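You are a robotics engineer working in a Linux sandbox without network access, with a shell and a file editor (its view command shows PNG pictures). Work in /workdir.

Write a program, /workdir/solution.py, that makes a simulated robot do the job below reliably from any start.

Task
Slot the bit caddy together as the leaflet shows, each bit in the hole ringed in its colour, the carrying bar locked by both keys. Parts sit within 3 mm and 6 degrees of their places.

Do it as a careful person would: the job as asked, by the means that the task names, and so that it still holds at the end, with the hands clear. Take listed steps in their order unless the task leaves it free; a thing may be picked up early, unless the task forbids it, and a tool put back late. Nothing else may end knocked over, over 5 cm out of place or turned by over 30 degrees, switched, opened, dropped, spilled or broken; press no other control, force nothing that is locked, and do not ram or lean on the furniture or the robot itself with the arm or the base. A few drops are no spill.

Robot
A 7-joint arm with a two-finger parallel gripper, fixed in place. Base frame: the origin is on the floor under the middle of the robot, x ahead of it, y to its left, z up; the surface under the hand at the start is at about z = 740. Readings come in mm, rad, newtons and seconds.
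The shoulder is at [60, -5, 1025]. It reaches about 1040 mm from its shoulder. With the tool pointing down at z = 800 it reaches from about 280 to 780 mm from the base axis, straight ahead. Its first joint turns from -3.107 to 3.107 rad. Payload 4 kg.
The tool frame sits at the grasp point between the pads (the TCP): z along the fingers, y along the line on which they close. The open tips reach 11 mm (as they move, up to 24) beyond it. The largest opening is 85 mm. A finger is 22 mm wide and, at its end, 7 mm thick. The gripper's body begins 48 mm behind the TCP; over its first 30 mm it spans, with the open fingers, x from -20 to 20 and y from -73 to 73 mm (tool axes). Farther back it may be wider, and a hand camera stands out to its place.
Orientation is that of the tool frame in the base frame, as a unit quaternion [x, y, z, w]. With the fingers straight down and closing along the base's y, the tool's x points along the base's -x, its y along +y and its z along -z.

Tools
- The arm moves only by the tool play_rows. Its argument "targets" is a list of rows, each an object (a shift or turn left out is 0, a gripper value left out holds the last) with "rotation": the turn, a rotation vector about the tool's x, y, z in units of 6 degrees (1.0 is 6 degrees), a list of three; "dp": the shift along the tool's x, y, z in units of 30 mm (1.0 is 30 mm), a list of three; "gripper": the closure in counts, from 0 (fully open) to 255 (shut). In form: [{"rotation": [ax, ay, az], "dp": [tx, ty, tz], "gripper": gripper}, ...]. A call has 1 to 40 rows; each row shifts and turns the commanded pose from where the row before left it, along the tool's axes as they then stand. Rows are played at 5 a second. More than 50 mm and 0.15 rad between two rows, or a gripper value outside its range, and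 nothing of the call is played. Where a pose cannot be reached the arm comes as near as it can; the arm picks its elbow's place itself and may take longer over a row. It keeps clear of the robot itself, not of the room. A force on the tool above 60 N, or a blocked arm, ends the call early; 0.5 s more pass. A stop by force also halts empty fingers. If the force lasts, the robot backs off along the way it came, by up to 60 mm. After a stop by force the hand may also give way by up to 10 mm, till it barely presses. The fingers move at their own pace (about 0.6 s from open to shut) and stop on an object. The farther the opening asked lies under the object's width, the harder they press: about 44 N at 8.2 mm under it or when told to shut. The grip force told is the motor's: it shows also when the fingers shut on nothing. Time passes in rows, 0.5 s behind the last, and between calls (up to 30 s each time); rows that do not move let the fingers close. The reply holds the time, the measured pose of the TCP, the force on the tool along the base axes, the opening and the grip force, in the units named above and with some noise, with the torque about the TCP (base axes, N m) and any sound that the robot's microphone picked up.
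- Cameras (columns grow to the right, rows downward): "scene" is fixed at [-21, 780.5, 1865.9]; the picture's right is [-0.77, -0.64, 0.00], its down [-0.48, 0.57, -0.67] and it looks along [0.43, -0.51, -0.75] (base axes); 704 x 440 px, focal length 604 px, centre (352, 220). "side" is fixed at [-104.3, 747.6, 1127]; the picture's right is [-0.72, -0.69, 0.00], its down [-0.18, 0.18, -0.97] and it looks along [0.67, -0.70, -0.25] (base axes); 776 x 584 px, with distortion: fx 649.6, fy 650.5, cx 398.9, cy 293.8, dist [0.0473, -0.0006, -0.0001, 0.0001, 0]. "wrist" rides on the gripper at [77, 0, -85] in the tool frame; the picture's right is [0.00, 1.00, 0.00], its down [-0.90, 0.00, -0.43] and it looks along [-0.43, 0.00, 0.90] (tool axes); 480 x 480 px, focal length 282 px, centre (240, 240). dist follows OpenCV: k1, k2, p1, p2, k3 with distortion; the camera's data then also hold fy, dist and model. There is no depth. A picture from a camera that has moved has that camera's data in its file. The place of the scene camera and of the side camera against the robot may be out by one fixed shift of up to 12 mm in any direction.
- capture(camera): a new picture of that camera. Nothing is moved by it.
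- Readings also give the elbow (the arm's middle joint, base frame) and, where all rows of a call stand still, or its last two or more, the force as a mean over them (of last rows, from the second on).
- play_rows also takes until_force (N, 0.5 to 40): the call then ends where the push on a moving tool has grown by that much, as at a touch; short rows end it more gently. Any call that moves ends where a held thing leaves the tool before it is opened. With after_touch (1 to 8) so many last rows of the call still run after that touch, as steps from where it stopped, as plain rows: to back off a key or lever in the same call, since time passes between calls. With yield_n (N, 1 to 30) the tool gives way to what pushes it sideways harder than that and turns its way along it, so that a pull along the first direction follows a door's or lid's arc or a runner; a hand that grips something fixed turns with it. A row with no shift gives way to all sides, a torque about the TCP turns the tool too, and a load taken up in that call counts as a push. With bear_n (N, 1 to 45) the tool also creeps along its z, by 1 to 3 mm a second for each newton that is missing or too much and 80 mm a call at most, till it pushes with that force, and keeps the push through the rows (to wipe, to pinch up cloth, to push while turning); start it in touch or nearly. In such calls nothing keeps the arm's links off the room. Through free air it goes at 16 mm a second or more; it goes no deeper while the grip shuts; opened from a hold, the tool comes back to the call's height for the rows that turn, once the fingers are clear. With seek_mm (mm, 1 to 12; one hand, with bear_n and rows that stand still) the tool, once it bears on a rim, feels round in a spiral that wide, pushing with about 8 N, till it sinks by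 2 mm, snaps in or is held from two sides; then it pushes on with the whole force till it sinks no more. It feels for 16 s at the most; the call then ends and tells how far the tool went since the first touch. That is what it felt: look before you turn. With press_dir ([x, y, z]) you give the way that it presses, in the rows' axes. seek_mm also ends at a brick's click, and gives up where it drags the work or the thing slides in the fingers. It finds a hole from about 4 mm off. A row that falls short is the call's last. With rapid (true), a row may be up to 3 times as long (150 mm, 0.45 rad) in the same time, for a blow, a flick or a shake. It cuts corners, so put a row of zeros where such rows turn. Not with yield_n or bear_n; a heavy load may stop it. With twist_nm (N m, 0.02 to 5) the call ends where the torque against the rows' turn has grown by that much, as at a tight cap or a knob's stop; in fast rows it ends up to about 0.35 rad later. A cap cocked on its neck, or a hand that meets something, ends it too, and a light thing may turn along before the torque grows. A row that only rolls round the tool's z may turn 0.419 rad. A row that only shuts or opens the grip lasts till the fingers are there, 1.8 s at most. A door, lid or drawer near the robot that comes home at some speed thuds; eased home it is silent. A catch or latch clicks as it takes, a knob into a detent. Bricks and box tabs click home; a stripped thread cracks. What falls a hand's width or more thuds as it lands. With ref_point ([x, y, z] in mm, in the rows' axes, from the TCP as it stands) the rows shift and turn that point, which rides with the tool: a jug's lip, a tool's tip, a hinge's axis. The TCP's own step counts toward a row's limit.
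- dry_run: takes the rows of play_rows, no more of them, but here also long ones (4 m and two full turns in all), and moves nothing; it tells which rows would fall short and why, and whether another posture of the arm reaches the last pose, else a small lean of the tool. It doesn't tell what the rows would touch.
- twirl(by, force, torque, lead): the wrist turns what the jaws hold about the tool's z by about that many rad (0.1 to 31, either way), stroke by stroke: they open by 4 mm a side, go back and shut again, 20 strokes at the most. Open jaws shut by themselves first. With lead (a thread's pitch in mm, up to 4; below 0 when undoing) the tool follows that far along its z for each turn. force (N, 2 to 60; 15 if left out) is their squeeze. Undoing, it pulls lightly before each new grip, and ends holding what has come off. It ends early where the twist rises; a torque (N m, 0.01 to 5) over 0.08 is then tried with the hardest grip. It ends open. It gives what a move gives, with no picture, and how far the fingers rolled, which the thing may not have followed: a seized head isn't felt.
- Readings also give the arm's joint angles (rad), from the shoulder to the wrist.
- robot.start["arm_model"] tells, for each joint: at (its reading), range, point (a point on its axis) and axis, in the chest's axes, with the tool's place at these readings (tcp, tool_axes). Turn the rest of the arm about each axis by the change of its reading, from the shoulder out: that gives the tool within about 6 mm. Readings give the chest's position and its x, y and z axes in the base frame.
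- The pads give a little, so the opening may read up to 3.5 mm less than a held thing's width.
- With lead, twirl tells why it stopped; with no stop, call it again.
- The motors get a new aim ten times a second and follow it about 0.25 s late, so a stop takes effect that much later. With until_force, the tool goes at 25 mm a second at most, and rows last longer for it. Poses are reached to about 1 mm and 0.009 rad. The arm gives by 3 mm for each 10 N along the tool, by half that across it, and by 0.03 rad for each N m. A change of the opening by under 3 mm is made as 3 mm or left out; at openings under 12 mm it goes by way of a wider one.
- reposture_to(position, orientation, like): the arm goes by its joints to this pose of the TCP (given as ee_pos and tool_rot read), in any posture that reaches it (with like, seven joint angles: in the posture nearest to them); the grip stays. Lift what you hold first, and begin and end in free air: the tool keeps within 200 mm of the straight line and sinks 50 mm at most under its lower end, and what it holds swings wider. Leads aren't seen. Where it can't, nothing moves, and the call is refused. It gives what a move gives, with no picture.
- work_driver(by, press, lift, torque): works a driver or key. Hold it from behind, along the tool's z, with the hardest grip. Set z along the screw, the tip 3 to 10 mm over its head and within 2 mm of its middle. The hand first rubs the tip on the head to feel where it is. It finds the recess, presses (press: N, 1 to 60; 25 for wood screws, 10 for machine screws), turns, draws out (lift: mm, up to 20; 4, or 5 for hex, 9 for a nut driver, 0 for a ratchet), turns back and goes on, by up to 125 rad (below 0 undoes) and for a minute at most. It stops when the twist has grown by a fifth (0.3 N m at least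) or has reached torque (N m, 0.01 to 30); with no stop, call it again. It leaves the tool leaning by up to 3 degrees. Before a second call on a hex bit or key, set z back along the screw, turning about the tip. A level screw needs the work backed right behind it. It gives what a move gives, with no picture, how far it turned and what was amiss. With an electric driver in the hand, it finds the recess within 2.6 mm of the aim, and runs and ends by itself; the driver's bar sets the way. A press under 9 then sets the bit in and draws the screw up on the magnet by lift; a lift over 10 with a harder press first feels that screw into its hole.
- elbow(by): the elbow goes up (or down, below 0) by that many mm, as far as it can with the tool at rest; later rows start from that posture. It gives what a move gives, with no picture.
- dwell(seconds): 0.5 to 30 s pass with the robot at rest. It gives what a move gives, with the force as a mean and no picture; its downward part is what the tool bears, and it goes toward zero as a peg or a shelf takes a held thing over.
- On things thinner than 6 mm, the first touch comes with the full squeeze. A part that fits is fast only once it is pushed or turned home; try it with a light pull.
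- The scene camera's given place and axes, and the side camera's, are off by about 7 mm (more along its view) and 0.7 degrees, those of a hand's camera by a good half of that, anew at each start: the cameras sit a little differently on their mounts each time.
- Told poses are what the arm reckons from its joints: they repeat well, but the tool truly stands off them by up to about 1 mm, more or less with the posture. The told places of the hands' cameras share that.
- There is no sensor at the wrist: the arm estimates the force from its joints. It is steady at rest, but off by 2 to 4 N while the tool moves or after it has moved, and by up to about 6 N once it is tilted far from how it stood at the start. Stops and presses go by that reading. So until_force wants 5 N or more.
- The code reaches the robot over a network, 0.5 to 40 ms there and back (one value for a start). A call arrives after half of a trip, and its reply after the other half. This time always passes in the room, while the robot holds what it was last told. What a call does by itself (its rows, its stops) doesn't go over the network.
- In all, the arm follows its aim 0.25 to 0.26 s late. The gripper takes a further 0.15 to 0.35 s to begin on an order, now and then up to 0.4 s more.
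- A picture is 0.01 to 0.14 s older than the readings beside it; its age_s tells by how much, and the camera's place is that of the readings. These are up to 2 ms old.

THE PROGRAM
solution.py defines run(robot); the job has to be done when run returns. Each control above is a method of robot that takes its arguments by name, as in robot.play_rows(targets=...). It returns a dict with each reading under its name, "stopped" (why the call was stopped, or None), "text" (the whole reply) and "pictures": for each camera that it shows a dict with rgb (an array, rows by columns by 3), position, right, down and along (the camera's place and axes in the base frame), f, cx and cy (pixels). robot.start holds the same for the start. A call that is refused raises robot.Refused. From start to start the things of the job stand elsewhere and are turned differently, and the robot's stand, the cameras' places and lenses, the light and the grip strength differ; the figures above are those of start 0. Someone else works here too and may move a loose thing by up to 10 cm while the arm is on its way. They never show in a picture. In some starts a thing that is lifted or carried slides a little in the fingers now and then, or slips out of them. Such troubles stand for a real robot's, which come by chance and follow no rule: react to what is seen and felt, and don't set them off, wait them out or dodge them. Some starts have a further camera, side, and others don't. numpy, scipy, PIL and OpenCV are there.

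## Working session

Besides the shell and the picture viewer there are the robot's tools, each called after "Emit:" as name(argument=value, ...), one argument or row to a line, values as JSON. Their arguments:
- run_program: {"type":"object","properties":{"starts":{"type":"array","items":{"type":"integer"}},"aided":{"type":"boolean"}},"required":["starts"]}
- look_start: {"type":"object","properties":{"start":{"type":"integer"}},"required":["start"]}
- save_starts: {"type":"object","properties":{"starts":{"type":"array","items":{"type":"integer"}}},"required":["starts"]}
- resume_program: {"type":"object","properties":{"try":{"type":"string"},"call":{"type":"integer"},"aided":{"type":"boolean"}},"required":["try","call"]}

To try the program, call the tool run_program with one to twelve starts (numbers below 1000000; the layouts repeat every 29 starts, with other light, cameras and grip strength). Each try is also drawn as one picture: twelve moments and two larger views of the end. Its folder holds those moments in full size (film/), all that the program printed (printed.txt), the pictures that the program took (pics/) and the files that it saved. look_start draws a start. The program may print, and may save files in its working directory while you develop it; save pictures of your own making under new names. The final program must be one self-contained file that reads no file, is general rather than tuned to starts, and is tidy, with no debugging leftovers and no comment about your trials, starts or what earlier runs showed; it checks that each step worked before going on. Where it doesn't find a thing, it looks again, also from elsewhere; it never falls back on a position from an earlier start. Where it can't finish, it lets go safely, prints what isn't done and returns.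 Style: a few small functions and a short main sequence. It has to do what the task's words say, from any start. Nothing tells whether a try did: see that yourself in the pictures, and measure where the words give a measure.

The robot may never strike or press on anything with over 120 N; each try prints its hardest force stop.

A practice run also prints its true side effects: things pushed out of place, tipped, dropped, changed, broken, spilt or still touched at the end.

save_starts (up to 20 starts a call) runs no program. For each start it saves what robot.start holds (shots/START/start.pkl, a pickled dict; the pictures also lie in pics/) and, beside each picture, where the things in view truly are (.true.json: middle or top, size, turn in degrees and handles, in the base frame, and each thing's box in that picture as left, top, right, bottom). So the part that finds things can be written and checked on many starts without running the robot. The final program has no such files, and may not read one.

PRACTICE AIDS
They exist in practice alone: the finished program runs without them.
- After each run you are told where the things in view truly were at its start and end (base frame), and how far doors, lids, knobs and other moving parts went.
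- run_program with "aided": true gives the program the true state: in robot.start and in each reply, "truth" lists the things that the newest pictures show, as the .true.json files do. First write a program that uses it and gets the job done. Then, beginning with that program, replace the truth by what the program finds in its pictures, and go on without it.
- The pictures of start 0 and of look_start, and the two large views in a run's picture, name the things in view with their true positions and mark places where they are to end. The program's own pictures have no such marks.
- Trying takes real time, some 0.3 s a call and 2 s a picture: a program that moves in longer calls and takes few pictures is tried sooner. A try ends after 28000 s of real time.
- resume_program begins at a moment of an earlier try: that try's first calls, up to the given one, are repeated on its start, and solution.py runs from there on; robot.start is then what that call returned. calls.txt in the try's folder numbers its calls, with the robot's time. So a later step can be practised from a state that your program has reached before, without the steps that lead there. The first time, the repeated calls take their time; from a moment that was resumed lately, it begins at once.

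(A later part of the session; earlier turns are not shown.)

Emit:
run_program(
  starts=[410,411,413,415,417,419,421,424,426,430],
  aided=true,
)

```text
start 410: the program ran to its end; ended at 631 s after 238 calls; force stops 0; side effects: none; picture: runs/026_start410/film.png
truly, at the start (base frame, mm): gable end middle [495.0, 510.0, 826.0], turned 0.0 degrees; long side rail middle [620.0, 395.0, 772.0], turned -90.0 degrees; gable end middle [495.0, 455.0, 826.0], turned 0.0 degrees; long side rail middle [680.0, 395.0, 772.0], turned -90.0 degrees; tenoned rail middle [683.0, 85.0, 782.0], turned -90.0 degrees; cross divider middle [495.0, 400.0, 772.0], turned 0.0 degrees; cross divider middle [495.0, 347.0, 772.0], turned 0.0 degrees; cross divider middle [495.0, 294.0, 772.0], turned 0.0 degrees; white boring bit middle [615.0, -194.0, 795.0], turned -90.0 degrees; yellow boring bit middle [545.0, -256.0, 795.0], turned -90.0 degrees; orange boring bit middle [615.0, -318.0, 795.0], turned -90.0 degrees; red boring bit middle [545.0, -132.0, 795.0], turned -90.0 degrees; green boring bit middle [463.0, -294.0, 760.0], turned -32.0 degrees; blue boring bit middle [658.0, -152.0, 761.0], turned 23.0 degrees; purple boring bit middle [545.0, -194.0, 795.0], turned -90.0 degrees; black boring bit middle [615.0, -256.0, 795.0], turned -90.0 degrees
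truly, at the end (base frame, mm): gable end middle [551.0, 198.0, 830.0], turned 0.0 degrees; long side rail middle [620.0, 395.0, 772.0], turned -90.0 degrees; gable end middle [527.0, 86.0, 780.0], turned 0.0 degrees; long side rail middle [680.0, 395.0, 772.0], turned -90.0 degrees; tenoned rail middle [683.0, 85.0, 782.0], turned -90.0 degrees; cross divider middle [495.0, 400.0, 772.0], turned 0.0 degrees; cross divider middle [495.0, 347.0, 772.0], turned 0.0 degrees; cross divider middle [495.0, 294.0, 772.0], turned 0.0 degrees; white boring bit middle [615.0, -194.0, 795.0], turned -90.0 degrees; yellow boring bit middle [545.0, -256.0, 795.0], turned -90.0 degrees; orange boring bit middle [615.0, -318.0, 795.0], turned -90.0 degrees; red boring bit middle [545.0, -132.0, 795.0], turned -90.0 degrees; green boring bit middle [463.0, -294.0, 760.0], turned -32.0 degrees; blue boring bit middle [658.0, -152.0, 761.0], turned 23.0 degrees; purple boring bit middle [545.0, -194.0, 795.0], turned -90.0 degrees; black boring bit middle [615.0, -256.0, 795.0], turned -90.0 degrees

start 411: the program ran to its end; ended at 830 s after 320 calls; force stops 0; side effects: none; picture: runs/026_start411/film.png
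truly, at the start (base frame, mm): gable end middle [495.0, 460.0, 826.0], turned 0.0 degrees; long side rail middle [620.0, 345.0, 772.0], turned -90.0 degrees; gable end middle [495.0, 405.0, 826.0], turned 0.0 degrees; long side rail middle [680.0, 345.0, 772.0], turned -90.0 degrees; tenoned rail middle [683.0, 35.0, 782.0], turned -90.0 degrees; cross divider middle [495.0, 350.0, 772.0], turned 0.0 degrees; cross divider middle [495.0, 297.0, 772.0], turned 0.0 degrees; cross divider middle [495.0, 244.0, 772.0], turned 0.0 degrees; white boring bit middle [615.0, -244.0, 795.0], turned -90.0 degrees; yellow boring bit middle [545.0, -306.0, 795.0], turned -90.0 degrees; orange boring bit middle [615.0, -368.0, 795.0], turned -90.0 degrees; red boring bit middle [545.0, -182.0, 795.0], turned -90.0 degrees; green boring bit middle [514.0, -403.0, 760.0], turned -135.0 degrees; blue boring bit middle [663.0, -178.0, 761.0], turned -128.0 degrees; purple boring bit middle [545.0, -244.0, 795.0], turned -90.0 degrees; black boring bit middle [667.0, -302.0, 764.0], turned -178.0 degrees
truly, at the end (base frame, mm): gable end middle [551.0, 148.0, 830.0], turned 0.0 degrees; long side rail middle [620.0, 345.0, 772.0], turned -90.0 degrees; gable end middle [551.0, -76.0, 830.0], turned 0.0 degrees; long side rail middle [680.0, 345.0, 772.0], turned -90.0 degrees; tenoned rail middle [549.0, 36.0, 806.0], turned -65.0 degrees; cross divider middle [495.0, 350.0, 772.0], turned 0.0 degrees; cross divider middle [495.0, 297.0, 772.0], turned 0.0 degrees; cross divider middle [495.0, 244.0, 772.0], turned 0.0 degrees; white boring bit middle [615.0, -244.0, 795.0], turned -90.0 degrees; yellow boring bit middle [545.0, -306.0, 795.0], turned -90.0 degrees; orange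 boring bit middle [615.0, -368.0, 795.0], turned -90.0 degrees; red boring bit middle [545.0, -182.0, 795.0], turned -90.0 degrees; green boring bit middle [514.0, -403.0, 760.0], turned -135.0 degrees; blue boring bit middle [663.0, -178.0, 761.0], turned -128.0 degrees; purple boring bit middle [545.0, -244.0, 795.0], turned -90.0 degrees; black boring bit middle [667.0, -302.0, 764.0], turned -178.0 degrees

start 413: the program ran to its end; ended at 1268 s after 539 calls; force stops 0; side effects: none; picture: runs/026_start413/film.png
truly, at the start (base frame, mm): gable end middle [569.0, -60.0, 826.0], turned -45.0 degrees; long side rail middle [576.0, -230.0, 772.0], turned -135.0 degrees; gable end middle [530.0, -99.0, 826.0], turned -45.0 degrees; long side rail middle [619.0, -272.0, 772.0], turned -135.0 degrees; tenoned rail middle [402.0, -494.0, 782.0], turned -135.0 degrees; cross divider middle [491.0, -138.0, 772.0], turned -45.0 degrees; cross divider middle [454.0, -175.0, 772.0], turned -45.0 degrees; cross divider middle [416.0, -213.0, 772.0], turned -45.0 degrees; white boring bit middle [156.0, -643.0, 795.0], turned -135.0 degrees; yellow boring bit middle [63.0, -637.0, 795.0], turned -135.0 degrees; orange boring bit middle [68.0, -730.0, 795.0], turned -135.0 degrees; red boring bit middle [150.0, -549.0, 795.0], turned -135.0 degrees; green boring bit middle [-2.0, -709.0, 760.0], turned -133.0 degrees; blue boring bit middle [200.0, -599.0, 795.0], turned -135.0 degrees; purple boring bit middle [67.0, -563.0, 762.0], turned -40.0 degrees; black boring bit middle [180.0, -730.0, 757.0], turned 5.0 degrees
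truly, at the end (base frame, mm): gable end middle [387.0, -320.0, 830.0], turned -45.0 degrees; long side rail middle [578.0, -229.0, 772.0], turned -135.0 degrees; gable end middle [229.0, -479.0, 830.0], turned -45.0 degrees; long side rail middle [636.0, -287.0, 762.0], turned -137.0 degrees; tenoned rail middle [308.0, -400.0, 786.0], turned -135.0 degrees; cross divider middle [491.0, -138.0, 772.0], turned -45.0 degrees; cross divider middle [308.0, -400.0, 796.0], turned -45.0 degrees; cross divider middle [269.0, -440.0, 796.0], turned -45.0 degrees; white boring bit middle [156.0, -643.0, 795.0], turned -135.0 degrees; yellow boring bit middle [63.0, -637.0, 795.0], turned -135.0 degrees; orange boring bit middle [68.0, -730.0, 795.0], turned -135.0 degrees; red boring bit middle [151.0, -549.0, 795.0], turned -135.0 degrees; green boring bit middle [-2.0, -709.0, 760.0], turned -133.0 degrees; blue boring bit middle [200.0, -599.0, 795.0], turned -135.0 degrees; purple boring bit middle [67.0, -563.0, 762.0], turned -40.0 degrees; black boring bit middle [180.0, -730.0, 757.0], turned 5.0 degrees

start 415: the program ran to its end; ended at 1278 s after 568 calls; force stops 0; side effects: none; picture: runs/026_start415/film.png
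truly, at the start (base frame, mm): gable end middle [545.0, 410.0, 826.0], turned 0.0 degrees; long side rail middle [670.0, 295.0, 772.0], turned -90.0 degrees; gable end middle [545.0, 355.0, 826.0], turned 0.0 degrees; long side rail middle [730.0, 295.0, 772.0], turned -90.0 degrees; tenoned rail middle [733.0, -15.0, 782.0], turned -90.0 degrees; cross divider middle [545.0, 300.0, 772.0], turned 0.0 degrees; cross divider middle [545.0, 247.0, 772.0], turned 0.0 degrees; cross divider middle [545.0, 194.0, 772.0], turned 0.0 degrees; white boring bit middle [665.0, -294.0, 795.0], turned -90.0 degrees; yellow boring bit middle [595.0, -356.0, 795.0], turned -90.0 degrees; orange boring bit middle [665.0, -418.0, 795.0], turned -90.0 degrees; red boring bit middle [595.0, -232.0, 795.0], turned -90.0 degrees; green boring bit middle [595.0, -418.0, 795.0], turned -90.0 degrees; blue boring bit middle [712.0, -249.0, 761.0], turned -166.0 degrees; purple boring bit middle [550.0, -307.0, 762.0], turned 176.0 degrees; black boring bit middle [711.0, -356.0, 764.0], turned 0.0 degrees
truly, at the end (base frame, mm): gable end middle [600.0, 97.0, 830.0], turned 0.0 degrees; long side rail middle [545.0, -15.0, 796.0], turned 90.0 degrees; gable end middle [601.0, -127.0, 830.0], turned 0.0 degrees; long side rail middle [657.0, -15.0, 796.0], turned 90.0 degrees; tenoned rail middle [601.0, -15.0, 786.0], turned -90.0 degrees; cross divider middle [545.0, 410.0, 827.0], turned -83.0 degrees; cross divider middle [669.0, 296.0, 827.0], turned 96.0 degrees; cross divider middle [532.0, 215.0, 767.0], turned 0.0 degrees; white boring bit middle [665.0, -294.0, 795.0], turned -90.0 degrees; yellow boring bit middle [595.0, -356.0, 795.0], turned -90.0 degrees; orange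 boring bit middle [665.0, -418.0, 795.0], turned -90.0 degrees; red boring bit middle [595.0, -232.0, 795.0], turned -90.0 degrees; green boring bit middle [595.0, -418.0, 795.0], turned -90.0 degrees; blue boring bit middle [712.0, -249.0, 761.0], turned -166.0 degrees; purple boring bit middle [550.0, -307.0, 762.0], turned 176.0 degrees; black boring bit middle [711.0, -356.0, 764.0], turned 0.0 degrees

start 417: the program ran to its end; ended at 1306 s after 547 calls; force stops 0; side effects: none; picture: runs/026_start417/film.png
truly, at the start (base frame, mm): gable end middle [495.0, 410.0, 826.0], turned 0.0 degrees; long side rail middle [620.0, 295.0, 772.0], turned -90.0 degrees; gable end middle [495.0, 355.0, 826.0], turned 0.0 degrees; long side rail middle [680.0, 295.0, 772.0], turned -90.0 degrees; tenoned rail middle [683.0, -15.0, 782.0], turned -90.0 degrees; cross divider middle [495.0, 300.0, 772.0], turned 0.0 degrees; cross divider middle [495.0, 247.0, 772.0], turned 0.0 degrees; cross divider middle [495.0, 194.0, 772.0], turned 0.0 degrees; white boring bit middle [615.0, -294.0, 795.0], turned -90.0 degrees; yellow boring bit middle [545.0, -356.0, 795.0], turned -90.0 degrees; orange boring bit middle [615.0, -418.0, 795.0], turned -90.0 degrees; red boring bit middle [545.0, -232.0, 795.0], turned -90.0 degrees; green boring bit middle [568.0, -461.0, 760.0], turned 81.0 degrees; blue boring bit middle [615.0, -232.0, 795.0], turned -90.0 degrees; purple boring bit middle [488.0, -257.0, 762.0], turned 21.0 degrees; black boring bit middle [615.0, -356.0, 795.0], turned -90.0 degrees
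truly, at the end (base frame, mm): gable end middle [550.0, 97.0, 830.0], turned -180.0 degrees; long side rail middle [494.0, -15.0, 796.0], turned -90.0 degrees; gable end middle [550.0, -127.0, 830.0], turned 0.0 degrees; long side rail middle [661.0, 180.0, 765.0], turned -157.0 degrees; tenoned rail middle [578.0, -15.0, 780.0], turned -90.0 degrees; cross divider middle [495.0, 300.0, 772.0], turned 0.0 degrees; cross divider middle [497.0, 194.0, 772.0], turned 0.0 degrees; cross divider middle [620.0, 295.0, 827.0], turned 96.0 degrees; white boring bit middle [615.0, -294.0, 795.0], turned -90.0 degrees; yellow boring bit middle [545.0, -356.0, 795.0], turned -90.0 degrees; orange boring bit middle [615.0, -418.0, 795.0], turned -90.0 degrees; red boring bit middle [545.0, -232.0, 795.0], turned -90.0 degrees; green boring bit middle [568.0, -461.0, 760.0], turned 81.0 degrees; blue boring bit middle [615.0, -232.0, 795.0], turned -90.0 degrees; purple boring bit middle [488.0, -257.0, 762.0], turned 21.0 degrees; black boring bit middle [615.0, -356.0, 795.0], turned -90.0 degrees

start 419: the program ran to its end; ended at 469 s after 180 calls; force stops 0; side effects: none; picture: runs/026_start419/film.png
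truly, at the start (base frame, mm): gable end middle [545.0, 360.0, 826.0], turned 0.0 degrees; long side rail middle [670.0, 245.0, 772.0], turned -90.0 degrees; gable end middle [545.0, 305.0, 826.0], turned 0.0 degrees; long side rail middle [730.0, 245.0, 772.0], turned -90.0 degrees; tenoned rail middle [733.0, -65.0, 782.0], turned -90.0 degrees; cross divider middle [545.0, 250.0, 772.0], turned 0.0 degrees; cross divider middle [545.0, 197.0, 772.0], turned 0.0 degrees; cross divider middle [545.0, 144.0, 772.0], turned 0.0 degrees; white boring bit middle [665.0, -344.0, 795.0], turned -90.0 degrees; yellow boring bit middle [595.0, -406.0, 795.0], turned -90.0 degrees; orange boring bit middle [665.0, -468.0, 795.0], turned -90.0 degrees; red boring bit middle [595.0, -282.0, 795.0], turned -90.0 degrees; green boring bit middle [561.0, -438.0, 773.0], turned -127.0 degrees; blue boring bit middle [699.0, -257.0, 761.0], turned 156.0 degrees; purple boring bit middle [595.0, -344.0, 795.0], turned -90.0 degrees; black boring bit middle [754.0, -430.0, 757.0], turned 31.0 degrees
truly, at the end (base frame, mm): gable end middle [600.0, 47.0, 830.0], turned 0.0 degrees; long side rail middle [670.0, 245.0, 772.0], turned -90.0 degrees; gable end middle [580.0, -79.0, 780.0], turned 0.0 degrees; long side rail middle [730.0, 245.0, 772.0], turned -90.0 degrees; tenoned rail middle [733.0, -65.0, 782.0], turned -90.0 degrees; cross divider middle [545.0, 250.0, 772.0], turned 0.0 degrees; cross divider middle [545.0, 197.0, 772.0], turned 0.0 degrees; cross divider middle [545.0, 144.0, 772.0], turned 0.0 degrees; white boring bit middle [665.0, -344.0, 795.0], turned -90.0 degrees; yellow boring bit middle [595.0, -406.0, 795.0], turned -90.0 degrees; orange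 boring bit middle [665.0, -468.0, 795.0], turned -90.0 degrees; red boring bit middle [595.0, -282.0, 795.0], turned -90.0 degrees; green boring bit middle [561.0, -438.0, 773.0], turned -127.0 degrees; blue boring bit middle [699.0, -257.0, 761.0], turned 156.0 degrees; purple boring bit middle [595.0, -344.0, 795.0], turned -90.0 degrees; black boring bit middle [755.0, -429.0, 757.0], turned 32.0 degrees

start 421: the program ran to its end; ended at 805 s after 301 calls; force stops 0; side effects: none; picture: runs/026_start421/film.png
truly, at the start (base frame, mm): gable end middle [545.0, 410.0, 826.0], turned 0.0 degrees; long side rail middle [670.0, 295.0, 772.0], turned -90.0 degrees; gable end middle [545.0, 355.0, 826.0], turned 0.0 degrees; long side rail middle [730.0, 295.0, 772.0], turned -90.0 degrees; tenoned rail middle [733.0, -15.0, 782.0], turned -90.0 degrees; cross divider middle [545.0, 300.0, 772.0], turned 0.0 degrees; cross divider middle [545.0, 247.0, 772.0], turned 0.0 degrees; cross divider middle [545.0, 194.0, 772.0], turned 0.0 degrees; white boring bit middle [665.0, -294.0, 795.0], turned -90.0 degrees; yellow boring bit middle [595.0, -356.0, 795.0], turned -90.0 degrees; orange boring bit middle [665.0, -418.0, 795.0], turned -90.0 degrees; red boring bit middle [595.0, -232.0, 795.0], turned -89.0 degrees; green boring bit middle [512.0, -418.0, 760.0], turned 38.0 degrees; blue boring bit middle [720.0, -217.0, 761.0], turned 40.0 degrees; purple boring bit middle [573.0, -269.0, 779.0], turned 55.0 degrees; black boring bit middle [665.0, -356.0, 795.0], turned -90.0 degrees
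truly, at the end (base frame, mm): gable end middle [594.0, 153.0, 843.0], turned -7.0 degrees; long side rail middle [670.0, 321.0, 772.0], turned -91.0 degrees; gable end middle [565.0, -69.0, 832.0], turned -7.0 degrees; long side rail middle [730.0, 295.0, 772.0], turned -90.0 degrees; tenoned rail middle [733.0, -15.0, 782.0], turned -90.0 degrees; cross divider middle [545.0, 300.0, 772.0], turned 0.0 degrees; cross divider middle [545.0, 247.0, 772.0], turned 0.0 degrees; cross divider middle [545.0, 194.0, 772.0], turned -1.0 degrees; white boring bit middle [665.0, -294.0, 795.0], turned -90.0 degrees; yellow boring bit middle [595.0, -356.0, 795.0], turned -90.0 degrees; orange boring bit middle [665.0, -418.0, 795.0], turned -90.0 degrees; red boring bit middle [595.0, -232.0, 795.0], turned -89.0 degrees; green boring bit middle [512.0, -418.0, 760.0], turned 38.0 degrees; blue boring bit middle [720.0, -217.0, 761.0], turned 40.0 degrees; purple boring bit middle [573.0, -269.0, 779.0], turned 54.0 degrees; black boring bit middle [665.0, -356.0, 795.0], turned -90.0 degrees

start 424: the program ran to its end; ended at 1286 s after 590 calls; force stops 0; side effects: none; picture: runs/026_start424/film.png
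truly, at the start (base frame, mm): gable end middle [495.0, 510.0, 826.0], turned 0.0 degrees; long side rail middle [620.0, 395.0, 772.0], turned -90.0 degrees; gable end middle [495.0, 455.0, 826.0], turned 0.0 degrees; long side rail middle [680.0, 395.0, 772.0], turned -90.0 degrees; tenoned rail middle [683.0, 85.0, 782.0], turned -90.0 degrees; cross divider middle [495.0, 400.0, 772.0], turned 0.0 degrees; cross divider middle [495.0, 347.0, 772.0], turned 0.0 degrees; cross divider middle [495.0, 294.0, 772.0], turned 0.0 degrees; white boring bit middle [615.0, -194.0, 795.0], turned -90.0 degrees; yellow boring bit middle [545.0, -256.0, 795.0], turned -90.0 degrees; orange boring bit middle [615.0, -318.0, 795.0], turned -90.0 degrees; red boring bit middle [545.0, -132.0, 795.0], turned -90.0 degrees; green boring bit middle [475.0, -361.0, 760.0], turned 102.0 degrees; blue boring bit middle [666.0, -145.0, 761.0], turned 7.0 degrees; purple boring bit middle [545.0, -194.0, 795.0], turned -90.0 degrees; black boring bit middle [640.0, -248.0, 795.0], turned -78.0 degrees
truly, at the end (base frame, mm): gable end middle [557.0, 198.0, 844.0], turned 0.0 degrees; long side rail middle [620.0, 395.0, 772.0], turned -90.0 degrees; gable end middle [495.0, 456.0, 826.0], turned -180.0 degrees; long side rail middle [680.0, 395.0, 772.0], turned -90.0 degrees; tenoned rail middle [683.0, 85.0, 782.0], turned -90.0 degrees; cross divider middle [495.0, 400.0, 772.0], turned 0.0 degrees; cross divider middle [495.0, 347.0, 772.0], turned 0.0 degrees; cross divider middle [495.0, 294.0, 772.0], turned 0.0 degrees; white boring bit middle [615.0, -194.0, 795.0], turned -90.0 degrees; yellow boring bit middle [545.0, -256.0, 795.0], turned -90.0 degrees; orange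 boring bit middle [615.0, -318.0, 795.0], turned -90.0 degrees; red boring bit middle [545.0, -132.0, 795.0], turned -90.0 degrees; green boring bit middle [475.0, -361.0, 760.0], turned 102.0 degrees; blue boring bit middle [666.0, -145.0, 761.0], turned 7.0 degrees; purple boring bit middle [545.0, -194.0, 795.0], turned -90.0 degrees; black boring bit middle [640.0, -248.0, 795.0], turned -78.0 degrees

start 426: the program ran to its end; ended at 842 s after 326 calls; force stops 0; side effects: none; picture: runs/026_start426/film.png
truly, at the start (base frame, mm): gable end middle [445.0, 360.0, 826.0], turned 0.0 degrees; long side rail middle [570.0, 245.0, 772.0], turned -90.0 degrees; gable end middle [445.0, 305.0, 826.0], turned 0.0 degrees; long side rail middle [630.0, 245.0, 772.0], turned -90.0 degrees; tenoned rail middle [633.0, -65.0, 782.0], turned -90.0 degrees; cross divider middle [445.0, 250.0, 772.0], turned 0.0 degrees; cross divider middle [445.0, 197.0, 772.0], turned 0.0 degrees; cross divider middle [445.0, 144.0, 772.0], turned 0.0 degrees; white boring bit middle [565.0, -344.0, 795.0], turned -90.0 degrees; yellow boring bit middle [495.0, -406.0, 795.0], turned -90.0 degrees; orange boring bit middle [565.0, -468.0, 795.0], turned -90.0 degrees; red boring bit middle [495.0, -282.0, 795.0], turned -90.0 degrees; green boring bit middle [551.0, -569.0, 748.0], turned -64.0 degrees; blue boring bit middle [628.0, -252.0, 761.0], turned -125.0 degrees; purple boring bit middle [446.0, -335.0, 762.0], turned -164.0 degrees; black boring bit middle [635.0, -416.0, 762.0], turned -54.0 degrees
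truly, at the end (base frame, mm): gable end middle [501.0, 47.0, 830.0], turned 0.0 degrees; long side rail middle [570.0, 245.0, 772.0], turned -90.0 degrees; gable end middle [501.0, -177.0, 830.0], turned 0.0 degrees; long side rail middle [630.0, 245.0, 772.0], turned -90.0 degrees; tenoned rail middle [500.0, -66.0, 806.0], turned -65.0 degrees; cross divider middle [445.0, 250.0, 772.0], turned 0.0 degrees; cross divider middle [445.0, 197.0, 772.0], turned 0.0 degrees; cross divider middle [445.0, 144.0, 772.0], turned 0.0 degrees; white boring bit middle [565.0, -344.0, 795.0], turned -90.0 degrees; yellow boring bit middle [495.0, -406.0, 795.0], turned -90.0 degrees; orange boring bit middle [565.0, -468.0, 795.0], turned -90.0 degrees; red boring bit middle [495.0, -282.0, 795.0], turned -90.0 degrees; green boring bit middle [551.0, -569.0, 748.0], turned -64.0 degrees; blue boring bit middle [628.0, -252.0, 761.0], turned -125.0 degrees; purple boring bit middle [446.0, -335.0, 762.0], turned -164.0 degrees; black boring bit middle [634.0, -415.0, 762.0], turned -55.0 degrees

start 430: the program ran to its end; ended at 788 s after 297 calls; force stops 0; side effects: none; picture: runs/026_start430/film.png
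truly, at the start (base frame, mm): gable end middle [495.0, 560.0, 826.0], turned 0.0 degrees; long side rail middle [620.0, 445.0, 772.0], turned -90.0 degrees; gable end middle [495.0, 505.0, 826.0], turned 0.0 degrees; long side rail middle [680.0, 445.0, 772.0], turned -90.0 degrees; tenoned rail middle [683.0, 135.0, 782.0], turned -90.0 degrees; cross divider middle [495.0, 450.0, 772.0], turned 0.0 degrees; cross divider middle [495.0, 397.0, 772.0], turned 0.0 degrees; cross divider middle [495.0, 344.0, 772.0], turned 0.0 degrees; white boring bit middle [615.0, -144.0, 795.0], turned -90.0 degrees; yellow boring bit middle [545.0, -206.0, 795.0], turned -90.0 degrees; orange boring bit middle [615.0, -268.0, 795.0], turned -90.0 degrees; red boring bit middle [545.0, -82.0, 795.0], turned -90.0 degrees; green boring bit middle [577.0, -305.0, 760.0], turned -86.0 degrees; blue boring bit middle [652.0, -61.0, 761.0], turned -155.0 degrees; purple boring bit middle [502.0, -130.0, 762.0], turned 2.0 degrees; black boring bit middle [615.0, -206.0, 795.0], turned -90.0 degrees
truly, at the end (base frame, mm): gable end middle [487.0, 560.0, 826.0], turned 0.0 degrees; long side rail middle [620.0, 445.0, 772.0], turned -90.0 degrees; gable end middle [550.0, 23.0, 830.0], turned 0.0 degrees; long side rail middle [680.0, 445.0, 772.0], turned -90.0 degrees; tenoned rail middle [683.0, 135.0, 782.0], turned -90.0 degrees; cross divider middle [495.0, 450.0, 772.0], turned 0.0 degrees; cross divider middle [495.0, 397.0, 772.0], turned 0.0 degrees; cross divider middle [495.0, 344.0, 772.0], turned 0.0 degrees; white boring bit middle [615.0, -144.0, 795.0], turned -90.0 degrees; yellow boring bit middle [545.0, -206.0, 795.0], turned -90.0 degrees; orange boring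 bit middle [615.0, -268.0, 795.0], turned -90.0 degrees; red boring bit middle [545.0, -82.0, 795.0], turned -90.0 degrees; green boring bit middle [577.0, -305.0, 760.0], turned -86.0 degrees; blue boring bit middle [652.0, -61.0, 761.0], turned -155.0 degrees; purple boring bit middle [502.0, -130.0, 762.0], turned 2.0 degrees; black boring bit middle [615.0, -206.0, 795.0], turned -90.0 degrees
```

```bash
cd /workdir; ls; ls runs | tail -5; wc -l src/*.py
```

```text
__pycache__
build.sh
dev
pics
runs
shots
solution.py
src
src_014
src_015
src_016
src_017
src_019
src_020
src_023
start0
tab.py
026_start419
026_start421
026_start424
026_start426
026_start430
  167 src/00_geometry.py
  131 src/10_kit.py
  112 src/15_parts.py
  424 src/20_view.py
  137 src/30_arm.py
  127 src/35_plan.py
  565 src/40_job.py
 1663 total
```

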